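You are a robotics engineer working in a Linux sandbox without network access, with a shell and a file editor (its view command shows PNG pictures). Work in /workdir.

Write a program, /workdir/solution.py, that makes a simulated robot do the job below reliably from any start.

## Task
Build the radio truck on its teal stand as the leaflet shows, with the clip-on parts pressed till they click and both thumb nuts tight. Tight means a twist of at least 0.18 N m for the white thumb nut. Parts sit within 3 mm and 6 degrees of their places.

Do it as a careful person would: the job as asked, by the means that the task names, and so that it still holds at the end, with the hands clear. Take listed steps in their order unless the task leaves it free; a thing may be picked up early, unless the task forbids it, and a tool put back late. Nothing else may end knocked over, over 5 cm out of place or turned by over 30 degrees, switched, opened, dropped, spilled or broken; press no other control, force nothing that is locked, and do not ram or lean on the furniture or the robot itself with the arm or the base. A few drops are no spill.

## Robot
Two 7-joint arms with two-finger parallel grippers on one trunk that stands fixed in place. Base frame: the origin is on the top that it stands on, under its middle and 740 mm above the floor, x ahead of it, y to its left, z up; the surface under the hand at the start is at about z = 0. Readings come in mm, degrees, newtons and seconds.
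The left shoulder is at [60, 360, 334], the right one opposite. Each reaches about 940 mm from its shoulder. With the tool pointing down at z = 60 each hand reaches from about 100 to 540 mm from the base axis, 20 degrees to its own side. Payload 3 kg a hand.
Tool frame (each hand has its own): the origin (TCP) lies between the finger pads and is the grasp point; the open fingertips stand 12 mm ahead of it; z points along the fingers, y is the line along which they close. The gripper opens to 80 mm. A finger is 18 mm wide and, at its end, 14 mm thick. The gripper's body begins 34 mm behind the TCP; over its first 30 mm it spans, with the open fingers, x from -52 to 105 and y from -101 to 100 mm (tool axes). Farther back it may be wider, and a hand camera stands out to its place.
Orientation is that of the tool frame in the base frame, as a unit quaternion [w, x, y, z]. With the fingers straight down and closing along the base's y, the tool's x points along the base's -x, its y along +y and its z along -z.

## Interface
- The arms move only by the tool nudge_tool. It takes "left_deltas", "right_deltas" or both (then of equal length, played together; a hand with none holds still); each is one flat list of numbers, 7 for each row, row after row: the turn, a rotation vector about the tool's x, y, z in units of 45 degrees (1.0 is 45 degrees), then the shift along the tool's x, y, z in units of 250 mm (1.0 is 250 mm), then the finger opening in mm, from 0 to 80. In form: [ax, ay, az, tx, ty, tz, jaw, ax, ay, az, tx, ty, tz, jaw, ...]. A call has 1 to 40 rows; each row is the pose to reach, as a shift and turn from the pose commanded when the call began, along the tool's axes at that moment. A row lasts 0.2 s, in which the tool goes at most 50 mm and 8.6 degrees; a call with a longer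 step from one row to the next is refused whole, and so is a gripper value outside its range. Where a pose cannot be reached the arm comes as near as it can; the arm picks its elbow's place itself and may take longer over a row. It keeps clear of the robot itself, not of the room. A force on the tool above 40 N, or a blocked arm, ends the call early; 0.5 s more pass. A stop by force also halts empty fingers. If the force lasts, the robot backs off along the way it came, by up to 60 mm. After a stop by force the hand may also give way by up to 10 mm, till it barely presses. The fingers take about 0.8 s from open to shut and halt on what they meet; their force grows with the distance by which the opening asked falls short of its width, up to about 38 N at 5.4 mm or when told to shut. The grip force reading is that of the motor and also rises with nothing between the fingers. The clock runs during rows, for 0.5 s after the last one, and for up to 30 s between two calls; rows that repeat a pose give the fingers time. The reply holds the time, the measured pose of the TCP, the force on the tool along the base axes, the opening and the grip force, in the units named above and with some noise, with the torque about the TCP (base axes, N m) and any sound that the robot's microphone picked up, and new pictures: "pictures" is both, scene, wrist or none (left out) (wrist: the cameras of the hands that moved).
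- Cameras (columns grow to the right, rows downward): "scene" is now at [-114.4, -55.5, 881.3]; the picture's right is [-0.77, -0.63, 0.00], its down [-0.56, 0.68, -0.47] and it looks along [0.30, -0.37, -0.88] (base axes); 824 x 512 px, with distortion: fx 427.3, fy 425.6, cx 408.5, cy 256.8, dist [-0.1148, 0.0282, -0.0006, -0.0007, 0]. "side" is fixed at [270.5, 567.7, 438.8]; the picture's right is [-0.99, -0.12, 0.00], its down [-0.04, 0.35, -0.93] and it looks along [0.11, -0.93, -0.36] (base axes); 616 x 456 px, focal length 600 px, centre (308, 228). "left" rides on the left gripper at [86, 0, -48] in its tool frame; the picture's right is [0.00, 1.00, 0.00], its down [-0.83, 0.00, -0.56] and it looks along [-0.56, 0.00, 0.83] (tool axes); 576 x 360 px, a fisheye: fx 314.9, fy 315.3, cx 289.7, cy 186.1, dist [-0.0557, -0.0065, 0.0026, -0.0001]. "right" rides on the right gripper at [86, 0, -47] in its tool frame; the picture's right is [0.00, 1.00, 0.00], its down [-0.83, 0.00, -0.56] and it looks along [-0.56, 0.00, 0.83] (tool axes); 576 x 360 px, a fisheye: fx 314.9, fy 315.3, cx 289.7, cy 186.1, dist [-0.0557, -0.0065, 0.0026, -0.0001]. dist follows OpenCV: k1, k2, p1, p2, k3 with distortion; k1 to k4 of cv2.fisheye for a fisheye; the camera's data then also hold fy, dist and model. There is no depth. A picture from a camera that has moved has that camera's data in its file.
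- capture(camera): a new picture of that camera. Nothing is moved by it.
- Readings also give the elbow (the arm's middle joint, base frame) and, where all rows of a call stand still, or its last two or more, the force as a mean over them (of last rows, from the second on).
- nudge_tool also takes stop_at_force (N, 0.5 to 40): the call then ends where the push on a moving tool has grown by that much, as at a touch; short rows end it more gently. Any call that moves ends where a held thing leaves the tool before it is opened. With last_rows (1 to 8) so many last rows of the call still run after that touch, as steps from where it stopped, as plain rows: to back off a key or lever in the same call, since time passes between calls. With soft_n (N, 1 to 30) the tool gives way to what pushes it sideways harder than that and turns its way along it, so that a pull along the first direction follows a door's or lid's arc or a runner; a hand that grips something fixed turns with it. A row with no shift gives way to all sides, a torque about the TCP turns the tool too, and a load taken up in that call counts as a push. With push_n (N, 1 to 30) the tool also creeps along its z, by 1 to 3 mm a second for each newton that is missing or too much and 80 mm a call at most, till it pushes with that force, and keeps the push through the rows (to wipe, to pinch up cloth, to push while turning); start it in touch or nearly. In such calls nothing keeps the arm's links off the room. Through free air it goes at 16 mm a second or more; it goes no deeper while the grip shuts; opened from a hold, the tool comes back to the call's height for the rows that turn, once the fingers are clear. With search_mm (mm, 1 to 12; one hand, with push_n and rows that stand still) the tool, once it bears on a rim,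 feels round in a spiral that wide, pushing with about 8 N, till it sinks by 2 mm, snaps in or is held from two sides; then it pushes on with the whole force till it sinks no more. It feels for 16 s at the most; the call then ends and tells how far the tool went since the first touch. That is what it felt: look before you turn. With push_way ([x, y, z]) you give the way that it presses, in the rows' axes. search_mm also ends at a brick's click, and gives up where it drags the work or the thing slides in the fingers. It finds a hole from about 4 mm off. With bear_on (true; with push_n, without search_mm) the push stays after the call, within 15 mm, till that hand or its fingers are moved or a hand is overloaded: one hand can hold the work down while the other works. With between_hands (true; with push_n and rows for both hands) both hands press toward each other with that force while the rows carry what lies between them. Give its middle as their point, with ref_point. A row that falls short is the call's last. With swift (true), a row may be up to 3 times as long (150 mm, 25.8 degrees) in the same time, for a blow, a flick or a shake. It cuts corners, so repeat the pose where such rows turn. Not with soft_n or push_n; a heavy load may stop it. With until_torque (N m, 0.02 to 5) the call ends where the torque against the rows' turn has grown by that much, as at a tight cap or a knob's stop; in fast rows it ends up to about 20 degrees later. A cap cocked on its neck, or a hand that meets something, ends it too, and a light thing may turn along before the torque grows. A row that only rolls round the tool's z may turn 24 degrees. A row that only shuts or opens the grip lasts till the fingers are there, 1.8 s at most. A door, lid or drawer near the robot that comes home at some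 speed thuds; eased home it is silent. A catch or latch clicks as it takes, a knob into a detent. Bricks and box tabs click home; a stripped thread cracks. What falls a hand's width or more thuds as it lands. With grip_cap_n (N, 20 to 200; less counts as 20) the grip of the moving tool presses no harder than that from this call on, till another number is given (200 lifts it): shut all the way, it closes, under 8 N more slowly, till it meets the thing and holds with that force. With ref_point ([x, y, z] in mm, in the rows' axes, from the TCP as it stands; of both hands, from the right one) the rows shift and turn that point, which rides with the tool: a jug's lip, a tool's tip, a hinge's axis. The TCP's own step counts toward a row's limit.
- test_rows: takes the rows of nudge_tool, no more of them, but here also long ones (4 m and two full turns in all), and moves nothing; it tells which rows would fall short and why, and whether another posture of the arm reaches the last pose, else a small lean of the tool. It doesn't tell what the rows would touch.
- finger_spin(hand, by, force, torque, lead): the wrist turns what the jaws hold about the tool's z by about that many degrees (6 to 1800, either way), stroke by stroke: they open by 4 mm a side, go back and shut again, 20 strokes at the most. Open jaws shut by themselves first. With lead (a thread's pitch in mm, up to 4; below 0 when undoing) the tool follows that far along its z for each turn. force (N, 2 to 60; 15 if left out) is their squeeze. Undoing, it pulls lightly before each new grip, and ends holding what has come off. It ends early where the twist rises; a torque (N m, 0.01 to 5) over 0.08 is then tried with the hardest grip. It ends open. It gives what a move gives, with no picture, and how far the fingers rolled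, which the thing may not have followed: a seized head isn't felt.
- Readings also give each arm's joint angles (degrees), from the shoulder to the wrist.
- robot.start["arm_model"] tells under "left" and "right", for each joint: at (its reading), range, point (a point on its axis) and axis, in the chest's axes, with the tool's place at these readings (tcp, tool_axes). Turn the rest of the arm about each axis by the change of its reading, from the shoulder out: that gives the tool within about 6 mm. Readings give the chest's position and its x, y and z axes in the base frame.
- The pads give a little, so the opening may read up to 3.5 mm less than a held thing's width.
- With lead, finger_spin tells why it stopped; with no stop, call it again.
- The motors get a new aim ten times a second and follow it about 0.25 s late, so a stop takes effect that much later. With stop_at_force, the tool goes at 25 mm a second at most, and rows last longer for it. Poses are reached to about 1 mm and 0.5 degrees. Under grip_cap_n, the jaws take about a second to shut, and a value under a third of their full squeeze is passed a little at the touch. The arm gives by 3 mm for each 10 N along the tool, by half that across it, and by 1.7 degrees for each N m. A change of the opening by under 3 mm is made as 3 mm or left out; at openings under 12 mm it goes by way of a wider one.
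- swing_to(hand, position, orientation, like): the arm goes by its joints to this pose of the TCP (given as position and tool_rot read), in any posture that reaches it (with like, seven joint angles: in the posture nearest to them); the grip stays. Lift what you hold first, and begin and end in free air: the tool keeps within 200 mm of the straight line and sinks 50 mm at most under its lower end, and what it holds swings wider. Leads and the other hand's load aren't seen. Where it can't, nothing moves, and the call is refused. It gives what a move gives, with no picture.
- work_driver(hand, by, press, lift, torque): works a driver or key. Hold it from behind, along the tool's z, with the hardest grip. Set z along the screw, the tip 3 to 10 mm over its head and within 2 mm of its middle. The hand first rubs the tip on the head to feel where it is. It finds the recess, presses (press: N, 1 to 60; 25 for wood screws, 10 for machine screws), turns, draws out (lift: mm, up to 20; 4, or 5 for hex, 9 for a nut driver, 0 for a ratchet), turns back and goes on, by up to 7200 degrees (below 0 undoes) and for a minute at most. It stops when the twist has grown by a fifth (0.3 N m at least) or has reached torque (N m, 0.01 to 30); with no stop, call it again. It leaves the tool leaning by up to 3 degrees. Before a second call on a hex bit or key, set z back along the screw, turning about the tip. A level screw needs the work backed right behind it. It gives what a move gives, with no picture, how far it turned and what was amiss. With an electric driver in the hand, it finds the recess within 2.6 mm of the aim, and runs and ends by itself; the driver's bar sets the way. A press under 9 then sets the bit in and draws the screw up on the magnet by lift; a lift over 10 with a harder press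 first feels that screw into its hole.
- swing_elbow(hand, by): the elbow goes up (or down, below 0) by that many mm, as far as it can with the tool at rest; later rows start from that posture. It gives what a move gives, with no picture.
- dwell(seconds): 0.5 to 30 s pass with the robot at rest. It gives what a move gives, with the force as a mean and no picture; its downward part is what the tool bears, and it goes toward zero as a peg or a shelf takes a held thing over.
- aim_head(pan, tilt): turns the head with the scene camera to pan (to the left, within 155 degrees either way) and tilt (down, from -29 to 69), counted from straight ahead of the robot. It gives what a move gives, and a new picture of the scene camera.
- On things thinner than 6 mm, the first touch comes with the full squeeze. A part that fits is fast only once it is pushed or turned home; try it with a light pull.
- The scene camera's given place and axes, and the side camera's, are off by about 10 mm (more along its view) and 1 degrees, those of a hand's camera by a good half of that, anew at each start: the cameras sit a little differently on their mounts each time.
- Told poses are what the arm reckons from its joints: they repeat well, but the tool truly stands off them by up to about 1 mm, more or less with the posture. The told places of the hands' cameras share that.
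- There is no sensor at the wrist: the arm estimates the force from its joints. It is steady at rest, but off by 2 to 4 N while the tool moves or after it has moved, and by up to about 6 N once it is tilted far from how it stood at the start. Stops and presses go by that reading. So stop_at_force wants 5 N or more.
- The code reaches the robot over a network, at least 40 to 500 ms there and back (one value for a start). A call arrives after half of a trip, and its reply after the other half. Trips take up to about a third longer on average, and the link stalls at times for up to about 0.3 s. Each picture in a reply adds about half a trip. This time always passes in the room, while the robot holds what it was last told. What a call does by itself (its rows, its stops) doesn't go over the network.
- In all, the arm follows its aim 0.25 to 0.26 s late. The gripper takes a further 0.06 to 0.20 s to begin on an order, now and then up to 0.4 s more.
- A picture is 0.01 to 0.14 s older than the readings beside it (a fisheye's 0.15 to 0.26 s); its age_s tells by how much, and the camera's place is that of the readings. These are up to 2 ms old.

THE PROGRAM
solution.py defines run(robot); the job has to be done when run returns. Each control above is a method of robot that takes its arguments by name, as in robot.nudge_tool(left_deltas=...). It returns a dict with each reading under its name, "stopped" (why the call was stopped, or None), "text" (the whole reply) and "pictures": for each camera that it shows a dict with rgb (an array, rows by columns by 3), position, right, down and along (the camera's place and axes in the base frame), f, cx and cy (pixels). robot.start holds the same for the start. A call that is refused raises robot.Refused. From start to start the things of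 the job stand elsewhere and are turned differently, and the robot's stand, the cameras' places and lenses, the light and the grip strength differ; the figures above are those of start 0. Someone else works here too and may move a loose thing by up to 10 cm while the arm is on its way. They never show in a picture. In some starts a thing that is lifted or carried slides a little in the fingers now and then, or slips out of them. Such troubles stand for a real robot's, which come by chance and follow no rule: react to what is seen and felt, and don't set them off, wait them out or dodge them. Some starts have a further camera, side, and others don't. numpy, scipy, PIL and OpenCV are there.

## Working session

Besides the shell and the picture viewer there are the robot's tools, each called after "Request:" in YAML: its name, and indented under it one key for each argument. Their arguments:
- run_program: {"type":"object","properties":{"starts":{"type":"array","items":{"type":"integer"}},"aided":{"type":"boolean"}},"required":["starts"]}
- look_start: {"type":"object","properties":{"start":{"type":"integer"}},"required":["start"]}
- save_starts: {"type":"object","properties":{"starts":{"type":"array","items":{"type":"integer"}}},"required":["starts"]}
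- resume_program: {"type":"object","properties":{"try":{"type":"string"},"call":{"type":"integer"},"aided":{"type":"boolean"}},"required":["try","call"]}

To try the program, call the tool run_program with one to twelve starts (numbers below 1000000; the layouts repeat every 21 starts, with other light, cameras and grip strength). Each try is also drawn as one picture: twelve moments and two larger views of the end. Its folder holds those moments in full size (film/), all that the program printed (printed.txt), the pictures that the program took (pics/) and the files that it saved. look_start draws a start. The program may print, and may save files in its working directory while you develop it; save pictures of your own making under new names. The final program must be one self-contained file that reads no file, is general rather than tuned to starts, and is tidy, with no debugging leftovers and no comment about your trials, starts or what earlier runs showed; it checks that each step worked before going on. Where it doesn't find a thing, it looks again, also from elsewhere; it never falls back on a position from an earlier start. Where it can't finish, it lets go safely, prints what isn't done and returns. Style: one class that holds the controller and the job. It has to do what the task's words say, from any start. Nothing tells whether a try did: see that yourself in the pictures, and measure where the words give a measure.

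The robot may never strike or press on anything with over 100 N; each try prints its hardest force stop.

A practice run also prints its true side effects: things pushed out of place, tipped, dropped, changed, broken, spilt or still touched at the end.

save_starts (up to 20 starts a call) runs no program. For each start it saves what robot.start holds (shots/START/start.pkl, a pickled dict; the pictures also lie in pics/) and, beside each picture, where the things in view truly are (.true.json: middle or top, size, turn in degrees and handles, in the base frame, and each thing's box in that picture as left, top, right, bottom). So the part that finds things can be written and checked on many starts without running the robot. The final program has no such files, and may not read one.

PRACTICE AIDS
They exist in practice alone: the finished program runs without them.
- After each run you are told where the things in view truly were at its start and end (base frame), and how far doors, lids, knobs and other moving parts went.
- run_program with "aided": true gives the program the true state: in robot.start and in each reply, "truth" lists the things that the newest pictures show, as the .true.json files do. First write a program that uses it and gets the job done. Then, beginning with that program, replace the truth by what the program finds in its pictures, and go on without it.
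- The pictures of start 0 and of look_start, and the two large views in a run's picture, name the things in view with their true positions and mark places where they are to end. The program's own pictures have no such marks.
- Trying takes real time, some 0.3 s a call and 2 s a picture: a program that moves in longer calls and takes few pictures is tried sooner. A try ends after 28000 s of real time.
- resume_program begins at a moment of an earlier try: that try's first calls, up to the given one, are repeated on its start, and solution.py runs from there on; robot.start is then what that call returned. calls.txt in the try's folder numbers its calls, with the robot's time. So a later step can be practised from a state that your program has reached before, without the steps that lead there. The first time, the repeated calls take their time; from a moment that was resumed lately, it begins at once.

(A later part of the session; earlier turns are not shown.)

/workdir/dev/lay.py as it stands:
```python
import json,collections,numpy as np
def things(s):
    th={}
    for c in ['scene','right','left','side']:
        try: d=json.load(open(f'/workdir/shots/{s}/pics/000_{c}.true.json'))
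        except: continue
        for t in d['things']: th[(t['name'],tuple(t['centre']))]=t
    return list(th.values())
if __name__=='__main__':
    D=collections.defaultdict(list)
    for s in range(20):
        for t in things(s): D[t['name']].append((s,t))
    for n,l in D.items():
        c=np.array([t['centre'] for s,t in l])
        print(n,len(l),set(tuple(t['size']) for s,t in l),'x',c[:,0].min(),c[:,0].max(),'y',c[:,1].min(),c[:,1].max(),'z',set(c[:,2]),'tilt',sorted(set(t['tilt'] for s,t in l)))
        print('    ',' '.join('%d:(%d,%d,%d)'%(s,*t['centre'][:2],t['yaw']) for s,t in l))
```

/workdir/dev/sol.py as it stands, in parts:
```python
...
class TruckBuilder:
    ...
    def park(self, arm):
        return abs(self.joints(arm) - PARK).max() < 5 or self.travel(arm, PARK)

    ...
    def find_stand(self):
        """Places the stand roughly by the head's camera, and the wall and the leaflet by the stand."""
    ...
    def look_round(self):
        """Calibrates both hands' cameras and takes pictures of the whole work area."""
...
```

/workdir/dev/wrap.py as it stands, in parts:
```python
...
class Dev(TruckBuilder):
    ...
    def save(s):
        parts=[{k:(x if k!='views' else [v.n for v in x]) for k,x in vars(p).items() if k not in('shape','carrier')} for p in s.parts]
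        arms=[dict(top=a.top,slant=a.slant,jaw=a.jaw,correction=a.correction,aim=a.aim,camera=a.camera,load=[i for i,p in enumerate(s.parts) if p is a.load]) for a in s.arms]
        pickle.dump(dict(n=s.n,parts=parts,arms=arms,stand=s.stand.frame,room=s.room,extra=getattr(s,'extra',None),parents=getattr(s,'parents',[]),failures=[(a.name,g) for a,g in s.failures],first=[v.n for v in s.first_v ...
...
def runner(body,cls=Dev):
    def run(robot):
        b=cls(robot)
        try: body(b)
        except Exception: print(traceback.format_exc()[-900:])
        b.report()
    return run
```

```bash
cd /workdir && cat src/50_robot.py
```

```text
# ---------------------------------------------------------------- the controller and the job

PARK = np.array([0.0, -15, 0, 60, 0, 90, 0])
FLOOR = 90
EFFORT = np.array([1, 1, 0.8, 0.7, 0.4, 0.4, 0.25])


class TruckBuilder:
    def __init__(self, robot):
        self.robot, self.state, self.sounds = robot, dict(robot.start), []
        self.dice = np.random.default_rng(0)
        self.kit = make_kit()
        self.mounts, self.screens = make_hull(mount_solids()), make_hull(mount_solids(66))
        self.holds = {kind: make_holds(self.kit[kind], pinches) for kind, pinches in PINCHES.items()}
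        self.parts, self.stand, self.failures, self.phantoms = [], None, [], []
        self.first_views, self.first_places = [], []
        self.set_room(-500, [(480, -1500, 1500)], 2000)
        self.arms = [self.make_arm(name) for name in ("left", "right")]

    def make_arm(self, name):
        chain = make_chain(self.robot.start, name)
        arm = Record(name=name, chain=chain, balls=arm_balls(chain), jaw=80.0, correction=np.eye(4), load=None,
                     top=0, slant=np.zeros(2))
        arm.aim = self.tool(arm)
        arm.camera = inv(arm.aim) @ make_view(self.robot.start["pictures"][name], np.eye(4)).told
        return arm

    # ------------------------------------------------------------ single calls

    def call(self, control, **arguments):
        """Works a control. Raises InterruptedError if a held part has left the fingers."""
        try:
            reply = getattr(self.robot, control)(**arguments)
        except self.robot.Refused:
            reply = {"stopped": "refused", "text": ""}
        self.state.update(reply)
        self.sounds += [line for line in reply["text"].splitlines() if line.startswith("heard")]
        for arm in self.arms:
            if arm.load and "left the tool" in (reply["stopped"] or ""):
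                self.state.update(self.robot.nudge_tool(pictures="none", **{arm.name + "_deltas": [0] * 14}))
            if arm.load and self.state[arm.name + "_gripper_width"] < 2:
                part, arm.load, arm.aim = arm.load, None, self.tool(arm)
                part.frame, part.state = arm.aim @ inv(part.grip), "lost"
                raise InterruptedError(f"The {part.kind} slipped out of the fingers.")
        return reply

    def clicks(self):
        return sum("snap" in sound or "click" in sound for sound in self.sounds)

    def tool(self, arm):
        frame = shift(*self.state[arm.name + "_position"])
        frame[:3, :3] = Rotation.from_quat(np.roll(self.state[arm.name + "_tool_rot"], -1)).as_matrix()
        return frame

    def joints(self, arm):
        return np.array(self.state[arm.name + "_joint angles"], float)

    def other(self, arm):
        return self.arms[arm is self.arms[0]]

    def play(self, ways, pictures="none", **options):
        """Plays a list of tool frames for each (arm, frames) pair, all in one call."""
        for arm, frames in ways:
            steps = [untwist(inv(arm.aim) @ frame) for frame in frames]
            options[arm.name + "_deltas"] = [float(v) for step in steps for v in (*step[3:] / 45, *step[:3] / 250, arm.jaw)]
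        reply = self.call("nudge_tool", pictures=pictures, **options)
        for arm, frames in ways:
            arm.aim = self.tool(arm) if reply["stopped"] else frames[-1]
        return reply

    def glide(self, arm, goal, pace=40, rest=0, **options):
        """Moves the tool straight to the goal through free air, by at most pace a row. Tells whether it got there."""
        for _ in range(4):
            distance, angle = apart(arm.aim, goal)
            count = int(max(distance / pace, angle / 7.5)) + 1
            frames = list(between(arm.aim, goal, np.arange(1, count + 1) / count)) + [goal] * rest
            if self.play([(arm, frames[:40])], **options)["stopped"] or count <= 40:
                break
        return self.arrived(arm, goal)

    def arrived(self, arm, goal):
        distance, angle = apart(self.tool(arm), goal)
        if distance < 3 and angle < 2:
            return True
        arm.aim = self.tool(arm)
        return False

    def set_jaw(self, arm, opening):
        arm.jaw = float(np.clip(opening, 0, 80))
        self.play([(arm, [arm.aim] * 2)])
        return self.state[arm.name + "_gripper_width"]

    def look(self, arm):
        picture = self.play([(arm, [arm.aim] * 2)], pictures="wrist")["pictures"][arm.name]
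        view = make_view(picture, arm.correction)
        view.tool, view.opening = self.tool(arm), self.state[arm.name + "_gripper_width"]
        view.blockers = [(self.screens, np.eye(4))]
        for each in self.arms:
            solids = hand_solids(self.state[each.name + "_gripper_width"])
            hand = make_hull(solids[:5] if each is arm else solids)
            hand.planes[:, 3] -= 1.5
            view.blockers.append((hand, self.tool(each)))
        return view

    # ------------------------------------------------------------ travel

    def things(self, *without):
        """The (shape, frame) pairs of the stand and of the parts that lie about or are fitted."""
        return [(part.shape, part.frame) for part in self.parts + [self.stand]
                if part and part.state in ("loose", "fitted") and not any(part is each for each in without)]

    def truck(self):
        """The (shape, frame) pairs of the fitted parts."""
        return [(part.shape, part.frame) for part in self.parts if part.state == "fitted"]

    def gauge(self, arm, load=None, low=False, neighbour=None):
        """A function that gives, for postures, the arm's room to the surroundings and to the robot itself.

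        load is a (shape, frame in the tool) pair. With low, the hand may come near the table and the parts."""
        balls, other = arm.balls, self.other(arm)
        if load:
            centres, radii = cover(apply(arm.chain.tool @ load[1], load[0].skin))
            balls = Record(link=np.r_[balls.link, np.full(len(radii), 7)], centre=np.vstack([balls.centre, centres]),
                           radius=np.r_[balls.radius, radii])
        fixed = ball_centres(other.chain, other.balls, self.joints(other) if neighbour is None else neighbour)[0]
        outer, inner, far = balls.link >= 2, balls.link <= 2, balls.link >= 5
        high = outer & ((balls.link < 6) | (balls.radius > 45)) if low else outer
        tree = cKDTree(np.vstack([apply(frame, shape.skin[::5]) for shape, frame in self.things()] + [[0, 0, -1000]]))

        def measure(joints):
            centres = ball_centres(arm.chain, balls, joints)
            flat, size = centres.reshape(-1, 3), centres.shape[:2]
            room = np.minimum(depths(self.easel, flat).min(1), flat[:, 1] - self.wall).reshape(size) - balls.radius
            parts = tree.query(centres[:, high], distance_upper_bound=90)[0]
            ground = np.minimum(parts - 8, centres[:, high, 2] - (20 if low else FLOOR)) - balls.radius[high]
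            body = np.minimum((cdist(flat, fixed) - other.balls.radius - 10).min(1).reshape(size),
                              depths(self.mounts, flat).min(1).reshape(size) + np.where(high, 0, 30))
            own = norm(centres[:, far, None] - centres[:, None, inner], axis=3) - balls.radius[inner]
            return (np.minimum(room[:, high].min(1), ground.min(1)),
                    np.minimum((body - balls.radius)[:, outer].min(1), (own.min(2) - balls.radius[far]).min(1)))

        return measure

    def route(self, arm, goal, measure):
        """Postures that lead from the present one to the goal along clear straight lines, or None."""
        start, limits = self.joints(arm), arm.chain.limits
        ends = np.array([start, goal])
        slack, wanted = np.minimum(*measure(ends)) - 3, 18 if arm.load else 10

        def clear(one, other):
            shares = np.linspace(0, 1, int(abs((other - one) * EFFORT).max() / 2) + 3)[:, None]
            line = one + shares * (other - one)
            away = abs((line[:, None] - ends) * EFFORT).max(2)
            return (np.minimum(*measure(line)) > np.minimum((slack + 0.6 * away).min(1), wanted)).all()

        if clear(start, goal):
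            return [goal]
        shares = self.dice.dirichlet([0.5, 0.5, 0.25], 240)
        spread = self.dice.normal(size=(240, 7)) * self.dice.uniform(2, 22, (240, 1)) / np.sqrt(EFFORT)
        nodes = np.clip(shares @ [start, goal, PARK] + spread, limits[:, 0] + 8, limits[:, 1] - 8)
        nodes = np.vstack([ends, nodes[np.minimum(*measure(nodes)) > wanted + 10]])
        costs, checked = cdist(nodes * EFFORT, nodes * EFFORT) + 8, set()
        costs[0, 1] = 0
        for _ in range(400):
            before = dijkstra(costs, indices=0, return_predecessors=True)[1]
            if before[1] < 0:
                break
            path = [1]
            while path[0]:
                path.insert(0, before[path[0]])
            for leg in zip(path, path[1:]):
                if leg not in checked and not clear(*nodes[list(leg)]):
                    costs[leg] = 0
                    break
                checked.add(leg)
            else:
                return list(nodes[path[1:]])
        return None

    def hop(self, arm, posture, roomy):
        """Goes to a near posture: by the joints where there is room, else by rows along the same way."""
        start, goal = self.joints(arm), tool_of(arm.chain, posture)[0]
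        orientation = np.roll(Rotation.from_matrix(goal[:3, :3]).as_quat(), 1).tolist()
        if roomy and self.call("swing_to", hand=arm.name, position=goal[:3, 3].tolist(), orientation=orientation,
                               like=posture.tolist())["stopped"] != "refused":
            arm.aim = goal
            return self.arrived(arm, goal)
        frames = tool_of(arm.chain, start + np.linspace(0, 1, 300)[:, None] * (posture - start))
        frames[0] = arm.aim
        sizes = np.cumsum([max(np.divide(apart(*pair), (30, 6))) for pair in zip(frames, frames[1:])])
        chosen = list(frames[1:][np.diff(sizes.astype(int), prepend=0) > 0]) + [goal]
        for first in range(0, len(chosen), 20):
            if self.play([(arm, chosen[first:first + 20])])["stopped"]:
                break
        return self.arrived(arm, goal)

    def retreat(self, arm):
        """Lifts the hand back to the height from which it came down."""
        for most, pace in ((13, 6), (400, 40)):
            climb = min(most, arm.top - arm.aim[2, 3])
            if climb > 2:
                self.glide(arm, shift(*climb * arm.slant, climb) @ arm.aim, pace)

    def travel(self, arm, posture):
        """Takes the arm, with what it holds, to the posture clear of everything. Tells whether it got there."""
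        self.retreat(arm)
        arm.top, arm.slant = 0, np.zeros(2)
        measure = self.gauge(arm, arm.load and (arm.load.shape, inv(arm.load.grip)))
        for _ in range(3):
            way = self.route(arm, posture, measure)
            if way is None:
                return False
            stops = []
            for one, other in zip([self.joints(arm)] + way, way):
                count = int(abs((other - one) * EFFORT).max() / 48) + 1
                stops += [one + (other - one) * (index + 1) / count for index in range(count)]
            for stop in stops:
                line = np.linspace(self.joints(arm), stop, 8)
                if not self.hop(arm, stop, measure(line)[1].min() > 35) or abs(self.joints(arm) - stop).max() > 25:
                    break
            else:
                return True
        return apart(self.tool(arm), tool_of(arm.chain, posture)[0])[0] < 3

    def hover(self, arm, way):
        """Brings the arm, with the other one out of its way, to where a planned way down begins."""
        self.park(self.other(arm))
        return self.hover_beside(arm, way)

    def hover_beside(self, arm, way):
        if not self.travel(arm, way.hover):
            return self.shun(arm, way)
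        arm.top, arm.slant = arm.aim[2, 3], way.slant
        return True

    def shun(self, arm, way):
        """Notes that a way down has failed, so that later plans prefer another."""
        self.failures.append((arm, way.goal))
        return False

    def park(self, arm):
        return abs(self.joints(arm) - PARK).max() < 5 or self.travel(arm, PARK)

    def postures(self, arm, goals, measure, styles=STYLES):
        """For each goal and style a posture, and what it costs (inf if it does not reach the goal freely)."""
        goals = np.reshape(goals, (-1, 4, 4))
        seeds = seed_postures(arm.chain, goals, styles)
        joints, miss = solve(arm.chain, np.repeat(goals, len(styles), 0), seeds, seeds, margin=5)
        room, robot = measure(joints)
        edge = np.minimum(joints - arm.chain.limits[:, 0], arm.chain.limits[:, 1] - joints).min(1)
        costs = (abs(joints[:, 2]) / 100 + (joints[:, 4] / 220) ** 2 + np.maximum(0, 1 - edge / 15) + np.maximum(0, 1 - room / 30)
                 + 1.5 * np.maximum(0, 1 - robot / 60))
        costs = np.where((miss < 0.5) & (room > 8) & (robot > 12), costs, np.inf)
        return joints.reshape(len(goals), -1, 7), costs.reshape(len(goals), -1)

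    def best_postures(self, arm, goals, styles):
        joints, costs = self.postures(arm, goals, self.gauge(arm), styles)
        return joints[np.arange(len(joints)), costs.argmin(1)], costs.min(1)

    # ------------------------------------------------------------ looking round

    def viewpoint(self, arm, target, distance, yaw, tilt):
        """The tool frame at which the hand's camera looks at the target."""
        frame = turn("z", yaw) @ DOWN @ turn("y", tilt)
        return shift(*(target - apply(frame @ arm.camera, [0, 0, distance]))) @ frame

    def find_stand(self):
        """Places the stand roughly by the head's camera, and the wall and the leaflet by the stand."""
        picture = self.state["pictures"]["scene"]
        for pan in (0, -40, 40, -20, None):
            blob = teal_blob(picture["rgb"])
            if len(blob) > 400:
                way, eye = head_ray(picture, blob.mean(0)), np.array(picture["position"])
                place = eye + way * (15 - eye[2]) / way[2]
                self.set_stand(shift(*place[:2]) @ turn("z", -90))
                return True
            if pan is not None:
                for arm in self.arms:
                    self.park(arm)
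                self.call("aim_head", pan=pan, tilt=60)
                picture = self.state["pictures"]["scene"]
        return False

    def set_stand(self, frame):
        self.stand = Record(kind="stand", shape=self.kit["stand"], frame=frame, state="fitted")
        self.set_room(min(frame[1, 3] - 490, -505), [(frame[0, 3] + 170, -1500, 1500)], frame[1, 3] + 365)

    def set_room(self, wall, feet, border):
        """Sets the y of the wall, the feet of the leaflets and the y from which on the table belongs to other work."""
        backdrop = backdrop_solids(feet, (self.stand.frame[0, 3] if self.stand else 275) + 425)
        self.wall, self.border, self.easel = wall, border, make_hull(backdrop)
        self.fixtures = make_hull(mount_solids() + backdrop + [box(-900, 1500, wall - 900, wall, 0, 390, ""),
                                                               box(150, 1500, border, border + 900, 0, 30, "")])

    def circle(self, arm, target, distance, count):
        """Postures from which the hand's camera sees the target from different sides; the other arm makes way."""
        self.park(self.other(arm))
        goals = np.array([self.viewpoint(arm, target, distance, yaw, tilt) @ shift(y=self.dice.choice(BOTH) * distance / 4)
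                          for yaw in range(0, 360, 30) for tilt in (-5, 12, 30)])
        joints, costs = self.best_postures(arm, goals, STYLES[:3])
        chosen = []
        while len(chosen) < count and np.isfinite(costs).any():
            novelty = [min([apart(goal, goals[i])[1] for i in chosen] + [120]) for goal in goals]
            chosen.append(np.argmin(costs - np.array(novelty) / 25))
            costs[chosen[-1]] = np.inf
        return sorted(joints[chosen], key=lambda posture: posture[6])

    def by_reach(self, point):
        """The arms, the one that gets to the point more easily first."""
        return sorted(self.arms, key=lambda arm: strain(norm(point[:2] - arm.chain.points[0, :2])))

    def look_closely(self, part):
        """Pictures of the part from near by and from several sides."""
        target, views = apply(part.frame, part.shape.middle), []
        for distance in (max(175, 235 - target[2]), 270):
            for arm in self.by_reach(target):
                for posture in self.circle(arm, target, distance, 4) if len(views) < 3 else ():
                    arm.jaw = 80.0
                    if self.travel(arm, posture):
                        views.append(self.look(arm))
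        return views

    def calibrate(self, arm):
        """Finds how the hand's camera sits, and where the stand is, from pictures of the stand taken from all round."""
        views, shape = [], self.stand.shape
        for distance in (235, 275, 315):
            for posture in self.circle(arm, self.stand.frame[:3, 3] + [0, 0, 15], distance, 6):
                self.set_jaw(arm, (80, 50, 20)[len(views) % 3])
                if self.travel(arm, posture):
                    views += [view for view in [self.look(arm)] if len(teal_blob(view.rgb)) > 1500]
            if len(views) >= 4:
                arm.correction, frame = find_mount(views, shape)
                self.note("mount", arm.name, untwist(arm.correction), frame[:3, 3], support(views, shape, frame))
                if support(views, shape, frame)[0] > 0.3:
                    self.set_stand(frame)
                    return views
        return []

    def survey(self, arm, cells, wanted, distance):
        """Takes the pictures that best give each cell of the table its wanted number of views, and counts them off."""
        low, high = cells.min(0), cells.max(0)
        targets = [np.r_[self.dice.uniform(low[:2], high[:2]), 0] for _ in range(70)]
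        goals = np.array([self.viewpoint(arm, target, distance, yaw + self.dice.uniform(-30, 30), self.dice.uniform(8, 36))
                          for target in targets for yaw in (0, 90, 180, 270)])
        self.park(self.other(arm))
        joints, costs = self.best_postures(arm, goals, STYLES[:1])
        goals, joints = goals[costs < 1.2], joints[costs < 1.2]
        view, shares = make_view(self.robot.start["pictures"][arm.name], np.eye(4)), []
        for goal in goals:
            view.frame = goal @ arm.camera
            eye, pixels = view.frame[:3, 3], project(view, cells)
            shown = in_picture(view, pixels, 25) & (pixels[:, 1] < 290) & ~hidden(self.screens, np.eye(4), cells, eye)
            shares.append(shown * np.clip(4.2 - 3 * norm(cells - eye, axis=1) / distance, 0, 1))
        shares, chosen, views = np.reshape(shares, (len(goals), len(cells))), [], []
        while len(goals) and len(chosen) < 14:
            gains = np.minimum(shares, np.maximum(wanted, 0)).sum(1)
            if gains.max() < max(1, 0.012 * len(cells)):
                break
            chosen.append(gains.argmax())
            wanted -= shares[chosen[-1]]
            shares[norm((goals @ arm.camera - goals[chosen[-1]] @ arm.camera)[:, :3, 3], axis=1) < 0.22 * distance] = 0
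        while chosen:
            index = min(chosen, key=lambda i: norm((joints[i] - self.joints(arm)) * EFFORT))
            chosen.remove(index)
            if self.travel(arm, joints[index]):
                views.append(self.look(arm))
        return views

    def table_cells(self, low, high):
        cells = np.mgrid[low[0]:high[0]:30, low[1]:high[1]:30, 5:6].reshape(3, -1).T.astype(float)
        free = (depths(self.screens, cells).min(1) > 15) & (depths(self.easel, cells).min(1) > -90)
        return cells[free & (cells[:, 0] > -20) & (cells[:, 1] > self.wall - 70)]

    def look_round(self):
        """Calibrates both hands' cameras and takes pictures of the whole work area."""
        views = []
        for arm in self.arms:
            views += self.calibrate(arm)
            x, y = self.stand.frame[:2, 3]
            if arm is self.arms[0]:
                cells = self.table_cells((-10, y - 560), (x + 300, y + 430))
                wanted = np.full(len(cells), 2.6)
                near = norm(cells[:, :2] - arm.chain.points[0, :2], axis=1) < 820
                share = wanted * near
                views += self.survey(arm, cells, share, 340)
                wanted = share + wanted * ~near
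            else:
                views += self.survey(arm, cells, wanted, 340)
        return views
```

```bash
cd /workdir && cat dev/t_all.py dev/t_fail.py dev/wrap.py dev/off.py dev/full.py build.sh dev/ed.py
```

```text
from wrap import *
from sv import true_frames
from fake import Fake
import sys
def setup(n):
    b=Dev(Fake(n)); b.loud=True; b.quiet=('shift',); b.save=lambda:0; b.find_stand(); x,y=b.stand.frame[:2,3]
    x=275 if x<312 else 325; y=round(y/50)*50; b.set_stand(shift(x,y)@turn('z',-90))
    TF=true_frames(n,b.kit); P=np.array([T[:2,3] for k,T in TF]); far=P[P[:,0]>x+185,1]-y
    lo=max([-215]+[v+35 for v in far if v<0]); hi=min([215]+[v-35 for v in far if v>0])
    b.set_room(y-547,[(x+190,y+lo,y+hi),(x+190,y+385,y+900)],y+365)
    for a in b.arms: b.robot.q[a.name]=PARK.copy()
    b.state.update(b.robot.reply()); rng=np.random.default_rng(n)
    for kind,carrier,place in STEPS:
        c=next(p for p in b.parts+[b.stand] if p.kind==carrier); i=next((i for i,q in enumerate(TF) if q[0]==kind),None)
        p=Record(kind=kind,shape=b.kit[kind],carrier=c,seat=shift(*place),state='lost',step=len(b.parts),home=False,frame=None,tries=0,views=[])
        if i is not None: p.frame,p.state=TF.pop(i)[1],'loose'
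        b.parts.append(p)
    for p in b.parts:
        if p.state=='lost': drop(b,p,rng,0,(100,-380),(x+150,300),25)
    b.out=[]
    def move(p,pl): b.out.append('>%s:%s%.1f/%.1f'%(p.kind[:4],pl.arm.name[0],pl.cost,pl.after)+('' if abs(pl.rest[2,:3]@p.frame[2,:3])>0.95 and pl.rest[2,2]*p.frame[2,2]>-0.5 else str(pl.rest[2,:3].round().astype(int)).replace(' ',''))); p.frame=pl.rest
    b.move=move
    return b
def drop(b,p,rng,pose,lo,hi,gap):
    p.state='lost'
    while p.state=='lost':
        T=shift(rng.uniform(lo[0],hi[0]),b.stand.frame[1,3]+rng.uniform(lo[1],hi[1]))@turn('z',rng.uniform(0,360))@p.shape.templates[pose].pose; P=apply(T,p.shape.skin[::3])
        if min(cdist(P,apply(f,s.skin[::5])).min() for s,f in b.things())>gap and depths(b.mounts,P).min()>gap and depths(b.easel,P).min()>0 and P[:,1].min()>b.wall: p.frame,p.state=T,'loose'
def fit_all(b,parts):
    for p in parts: p.frame,p.state,p.home=b.seat_frame(p),'fitted',True
def sim(n):
    b=setup(n); out=b.out; t0=time.time()
    b.clear_site(); out.append('(%.0fs)'%(time.time()-t0))
    for p in b.parts:
        t=time.time(); b.choose_twin(p); pl=b.ready(p)
        if not pl or pl.cost>2.6 or time.time()-t>25: out.append('%s=%s'%(p.kind[:5].upper(),'%s%.1f'%(pl.arm.name[0],pl.cost) if pl else 'XX')+('(%.0fs)'%(time.time()-t) if time.time()-t>25 else ''))
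        if not pl: pickle.dump([(q.frame,q.state) for q in b.parts],open(f'/tmp/fail{n}_{p.step}.pkl','wb'))
        fit_all(b,[p])
    import resource
    print(n,b.stand.frame[:2,3],'%.0fs'%(time.time()-t0),'%dMB'%(resource.getrusage(0).ru_maxrss//1000),' '.join(out),flush=True)
if __name__=='__main__':
  for n in map(int,sys.argv[1:]): sim(n)
from t_all import *
from off import why
def restore(n,k):
    b=setup(n)
    for p,(f,s) in zip(b.parts,pickle.load(open(f'/tmp/fail{n}_{k}.pkl','rb'))): p.frame,p.state=f,s
    return b,b.parts[k]
def plan_view(b,p,name=None):
    im=np.full((1150,700,3),255,np.uint8); P=lambda q:np.c_[q[:,0]+50,450-q[:,1]].astype(int)
    r=make_relief([],b.fixtures,np.array([[140,-500],[460,250.]])); h=r.widened[0]; g=np.argwhere(h>1); q=P(g+r.low); ok=(q>=0).all(1)&(q<[700,1150]).all(1); im[q[ok,1],q[ok,0]]=np.clip(235-h[h>1][ok]/3,100,255)[:,None]
    for e in b.parts+[b.stand]:
        if e.state in('loose','fitted'):
            q=P(apply(e.frame,e.shape.skin)); im[np.clip(q[:,1],0,1149),np.clip(q[:,0],0,699)]=(0,0,255) if e is p else (0,120,0) if e.state=='fitted' else (0,0,0); im=cv2.erode(im,np.ones((1,1)))
            if e.state=='loose': cv2.putText(im,e.kind[:4],tuple(q.mean(0).astype(int).tolist()),0,0.6,(200,0,0),1)
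    return cv2.erode(im,np.ones((2,2)))
if __name__=='__main__':
  ims=[]
  for a in sys.argv[1:]:
    n,k=map(int,a.split('_')); b,p=restore(n,k); why(b,p,b.seat_frame(p)@p.shape.symmetries,tag=a); ims.append(cv2.resize(plan_view(b,p),None,fx=.55,fy=.55,interpolation=cv2.INTER_AREA))
  from sv import sheet; sheet(ims,4,'/workdir/m1.png')
"development wrapper: logs calls and pictures"
from sol import *
import pickle,time,traceback,copy,glob
np.set_printoptions(suppress=True,precision=2,linewidth=200)
def strip(v):
    return Record(**{k:x for k,x in vars(v).items() if k not in('smooth','fields','image')})
def dress(v):
    if v.rgb.ndim<3: v.rgb=cv2.imdecode(v.rgb,1)
    if not hasattr(v,'image'): v.image=(v.rgb.tobytes(),v.rgb.shape)
    return v
def fmt(x):
    if isinstance(x,(float,np.floating)): return '%.2f'%x
    if isinstance(x,(tuple,list,np.ndarray)): return '['+' '.join(('%.1f'%y if len(x)>2 else fmt(y)) if isinstance(y,(float,np.floating)) else fmt(y) for y in x)+']'
    return str(x)
class Counting:
    def __init__(s,robot,b): s.__dict__.update(robot=robot,b=b)
    def __getattr__(s,name):
        x=getattr(s.robot,name)
        if name in('Refused','reply') or not callable(x): return x
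        def f(**k):
            r=x(**k); s.b.n+=1; return r
        return f
class Dev(TruckBuilder):
    quiet=(); loud=False
    def __init__(s,robot):
        s.t0=time.time(); s.n=0; s.trace=[]; s.truth=[]; s.views=[]
        if 'left' not in robot.start.get('pictures',{}) or 'right' not in robot.start['pictures']: robot.start['pictures']=pickle.load(open('/workdir/shots/0/start.pkl','rb'))['pictures']
        super().__init__(Counting(robot,s))
    def note(s,*a):
        if a[0] not in s.quiet: s.log(s.n,*map(fmt,a))
    def log(s,*a):
        if s.loud: print(*a)
        else:
            with open('log.txt','a') as f: print(*a,file=f)
    def call(s,control,**k):
        try: r=super().call(control,**k)
        except InterruptedError:
            s.log(s.n,'  SLIP',(s.state['stopped'] or '')[:50],[l for l in s.state['text'].splitlines() if l.startswith('heard')]); raise
        if r['stopped']=='refused': s.log(s.n,'  refused',control,k.get('hand')); return r
        s.trace.append(control[0] if k.get('pictures','none')=='none' else 'P')
        if r.get('truth'): s.truth=r['truth']
        if r['stopped']: s.log(s.n,'  stopped',control[:5],r['stopped'][:95].replace('stopped in row','row').replace('the force on the tool changed by as much as was asked','touch').split(';')[0])
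        for l in r['text'].splitlines():
            if l.startswith('heard'): s.log(s.n,'  ',l)
        return r
    def arrived(s,arm,goal):
        ok=super().arrived(arm,goal)
        if not ok and not s.state['stopped']: s.note('  short',arm.name,s.tool(arm)[:3,3],s.tool(arm)[:3,3]-goal[:3,3],apart(s.tool(arm),goal)[1],s.joints(arm).round().astype(int).tolist(),[l[l.find('('):][:90] for l in s.state['text'].splitlines() if 'short' in l or 'reach' in l][:1])
        return ok
    def set_room(s,*a): s.room=a; super().set_room(*a)
    def look(s,arm):
        v=super().look(arm); v.hand=arm.name; v.n=s.n; w=strip(v); w.truth=s.truth; w.rgb=cv2.imencode('.png',np.ascontiguousarray(v.rgb))[1]
        w.things=[(p.kind,p.frame.copy() if p.state!='held' else s.tool([a for a in s.arms if a.load is p][0])@inv(p.grip),p.state) for p in s.parts+[s.stand] if p.state!='lost']
        with open('views.pkl','ab') as f: pickle.dump(w,f)
        return v
    def save(s):
        parts=[{k:(x if k!='views' else [v.n for v in x]) for k,x in vars(p).items() if k not in('shape','carrier')} for p in s.parts]
        arms=[dict(top=a.top,slant=a.slant,jaw=a.jaw,correction=a.correction,aim=a.aim,camera=a.camera,load=[i for i,p in enumerate(s.parts) if p is a.load]) for a in s.arms]
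        pickle.dump(dict(n=s.n,parts=parts,arms=arms,stand=s.stand.frame,room=s.room,extra=getattr(s,'extra',None),parents=getattr(s,'parents',[]),failures=[(a.name,g) for a,g in s.failures],first=[v.n for v in s.first_views],places=[([k for k in s.kit if s.kit[k] is h][0],f) for h,f in s.first_places],phantoms=s.phantoms,joints=[s.joints(a) for a in s.arms]),open('state%d.pkl'%s.n,'wb'))
    def load(s,run,n):
        d=pickle.load(open(glob.glob(f'/workdir/runs/{run}*/state{n}.pkl')[0],'rb')); s.n=d['n']; s.set_stand(d['stand']); s.set_room(*(d['room'] if len(d['room'])==3 else (d['room'][0],[(c[:,0].min(),c[:,1].min(),c[:,1].max()) for c in d['room'][2].corners.reshape(-1,8,3)],d['room'][1]))); s.extra=d['extra']; s.parents=d.get('parents',[])+[(run,n)]; s.saved=d
        pool={v.n:v for r,m in s.parents for v in views_of(r) if v.n<=m}; get=lambda v:dress(v) if not isinstance(v,int) else get(pool[v])
        s.failures=[(s.arms[a=='right'],g) for a,g in d.get('failures',[])]
        s.first_views=[get(v) for v in d.get('first',[])]; s.first_places=[(s.kit[k],f) for k,f in d.get('places',[])]; s.phantoms=d.get('phantoms',[])
        for p,(kind,carrier,place) in zip(d['parts'],STEPS):
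            q=Record(**{'tries':0,'home':p['state']=='fitted','frame':None,**p}); q.shape=s.kit[kind]; q.carrier=next(x for x in s.parts+[s.stand] if x.kind==carrier); q.seat=shift(*place); q.step=len(s.parts); q.views=[get(v) for v in p.get('views',[])]; s.parts.append(q)
        for a,x in zip(s.arms,d['arms']):
            vars(a).update(x); a.load=s.parts[x['load'][0]] if x['load'] else None
    def advance(s,p):
        s.note('--',p.kind,p.tries,'%.0fs'%(time.time()-s.t0)); return super().advance(p)
    def attempt(s,*a):
        s.save(); return super().attempt(*a)
    def report(s):
        import resource; print('calls',s.n,'%.0f s'%(time.time()-s.t0),'cpu %.0f'%time.process_time(),'MB',resource.getrusage(0).ru_maxrss//1000)
    def part(s,kind,i=0): return [p for p in s.parts if p.kind==kind][i]
    def force(s,arm): return np.array(s.state[arm.name+'_contact_force'],float)
def views_of(run):
    f=glob.glob(f'/workdir/runs/{run}*/views.pkl'); out=[]
    if not f: return out
    f=open(f[0],'rb')
    while True:
        try: x=pickle.load(f)
        except EOFError: return out
        out+=x if isinstance(x,list) else [x]
def runner(body,cls=Dev):
    def run(robot):
        b=cls(robot)
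        try: body(b)
        except Exception: print(traceback.format_exc()[-900:])
        b.report()
    return run
from wrap import *
from fake import Fake
def offline(run,n,start=None):
    d=glob.glob(f'/workdir/runs/{run}*')[0]; b=Dev(Fake((start if start is not None else int(d.split('start')[-1]))%21)); b.load(run,n); b.loud=True
    for a in b.arms: b.robot.q[a.name]=PARK.copy()
    b.state.update(b.robot.reply()); return b
def why(b,part,targets,around=None,there=None,lean=180,tag=''):
    h=b.holds[part.kind]; starts=part.frame@part.shape.symmetries; picks,places=starts[:,None]@h.frames,targets[:40,None]@h.frames
    ex=np.where(-places[...,2,2]<np.cos(np.radians(lean)),np.inf,0)
    bd=h.costs+least_costs(h,starts,0,75)+least_costs(h,targets,0,min(lean,75)); g=np.flatnonzero(np.isfinite(bd))
    sp=lambda F:np.vstack([F[:,:2,3]-part.shape.radius-30,F[:,:2,3]+part.shape.radius+30])
    A=make_relief(b.things(part) if around is None else around,b.fixtures,sp(starts)); B=make_relief(b.things(part) if there is None else there,b.fixtures,sp(targets))
    g=np.random.default_rng(0).permutation(g)[:max(60,2400//len(picks))]
    t,_=room_costs(A,picks[:,g],h.widths[g],TAKING); l,_=room_costs(B,places[:,g],h.widths[g],LEAVING); f=np.array([hold_fits(h,i) for i in g])
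    ft,fl=np.isfinite(t).any(0)&f,np.isfinite(l).any(0)&f; s=''
    for a in b.arms:
        s+=' %s pick %d place %d'%(a.name,sum(b.approach(a,picks[:,g[i]],t[:,i],(part.shape,inv(h.frames[g[i]])),PARK) is not None for i in np.flatnonzero(ft)[:20]),sum(b.approach(a,places[:,g[i]],l[:,i],(part.shape,inv(h.frames[g[i]])),PARK) is not None for i in np.flatnonzero(fl)[:20]))
    print(tag,part.kind,part.frame[:3,3].round(),'n',len(g),'take',ft.sum(),'leave',fl.sum(),'all',(ft&fl).sum(),s,flush=True)
import sys,os; sys.path.insert(0,'/workdir/dev')
from wrap import *
run=runner(lambda b: b.build())
#!/bin/bash
cat /workdir/src/[0-9]*.py > /workdir/dev/sol.py
def sub(path, *pairs):
    path=path if path.startswith('/') else __import__('glob').glob('/workdir/src/%s*'%path)[0]
    s=open(path).read()
    for a,b in pairs:
        assert s.count(a)==1,(path,a,s.count(a)); s=s.replace(a,b)
    open(path,'w').write(s)
```

```bash
cd /workdir && ./build.sh && cat > dev/x_survey.py <<'E'
import sys,os; sys.path.insert(0,'/workdir/dev')
from wrap import *
def body(b):
    b.find_stand(); b.first_views=b.look_round(); b.extra='survey'; b.save()
    for a in b.arms: b.park(a)
run=runner(body)
E
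cp dev/x_survey.py solution.py; cat dev/sv.py | head -40; free -m
```

```text
from sol import *
import pickle,glob,time
np.set_printoptions(suppress=True,precision=2,linewidth=200)
def dress(v):
    v.image=(v.rgb.tobytes(),v.rgb.shape); v.grey=grey_of(v.rgb); return v
def survey(n):
    d=pickle.load(open(sorted(glob.glob(f'/workdir/runs/*_start{n}/survey.pkl'))[-1],'rb')); d['views']=[dress(v) for v in d['views']]; return d
def sheet(ims,n,name):
    h=max(i.shape[0] for i in ims); w=max(i.shape[1] for i in ims); ims=[np.pad(i,((0,h-i.shape[0]),(0,w-i.shape[1]),(0,0))) for i in ims]
    ims+=[ims[0]*0]*(-len(ims)%n); cv2.imwrite(name,np.vstack([np.hstack(ims[i:i+n]) for i in range(0,len(ims),n)]))
from lay import things
NAMES={'truck chassis':'chassis','truck battery':'battery','truck body':'body','truck motor':'motor','radio receiver':'receiver','truck bumper':'bumper','white thumb nut':'nut','truck seat':'seat','truck aerial':'aerial','exhaust stack':'exhaust'}
def true_frames(n,SH):
    out=[]
    for t in things(n%21):
        k=NAMES.get(t['name'],t['name']); T=turn('z',t['yaw'])
        if t['tilt']>45: T=T@(turn('z',180)@turn('y',-90) if k=='bull bar' else turn('y',t['tilt']))
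        T[:3,3]=np.array(t['centre'])-T[:3,:3]@SH[k].middle
        if t['tilt'] in(0,90,97): T[2,3]-=apply(T,SH[k].corners)[:,2].min()
        out.append((k,T))
    return out
               total        used        free      shared  buff/cache   available
Mem:            3984         354        3349          13         511        3629
Swap:              0           0           0
```

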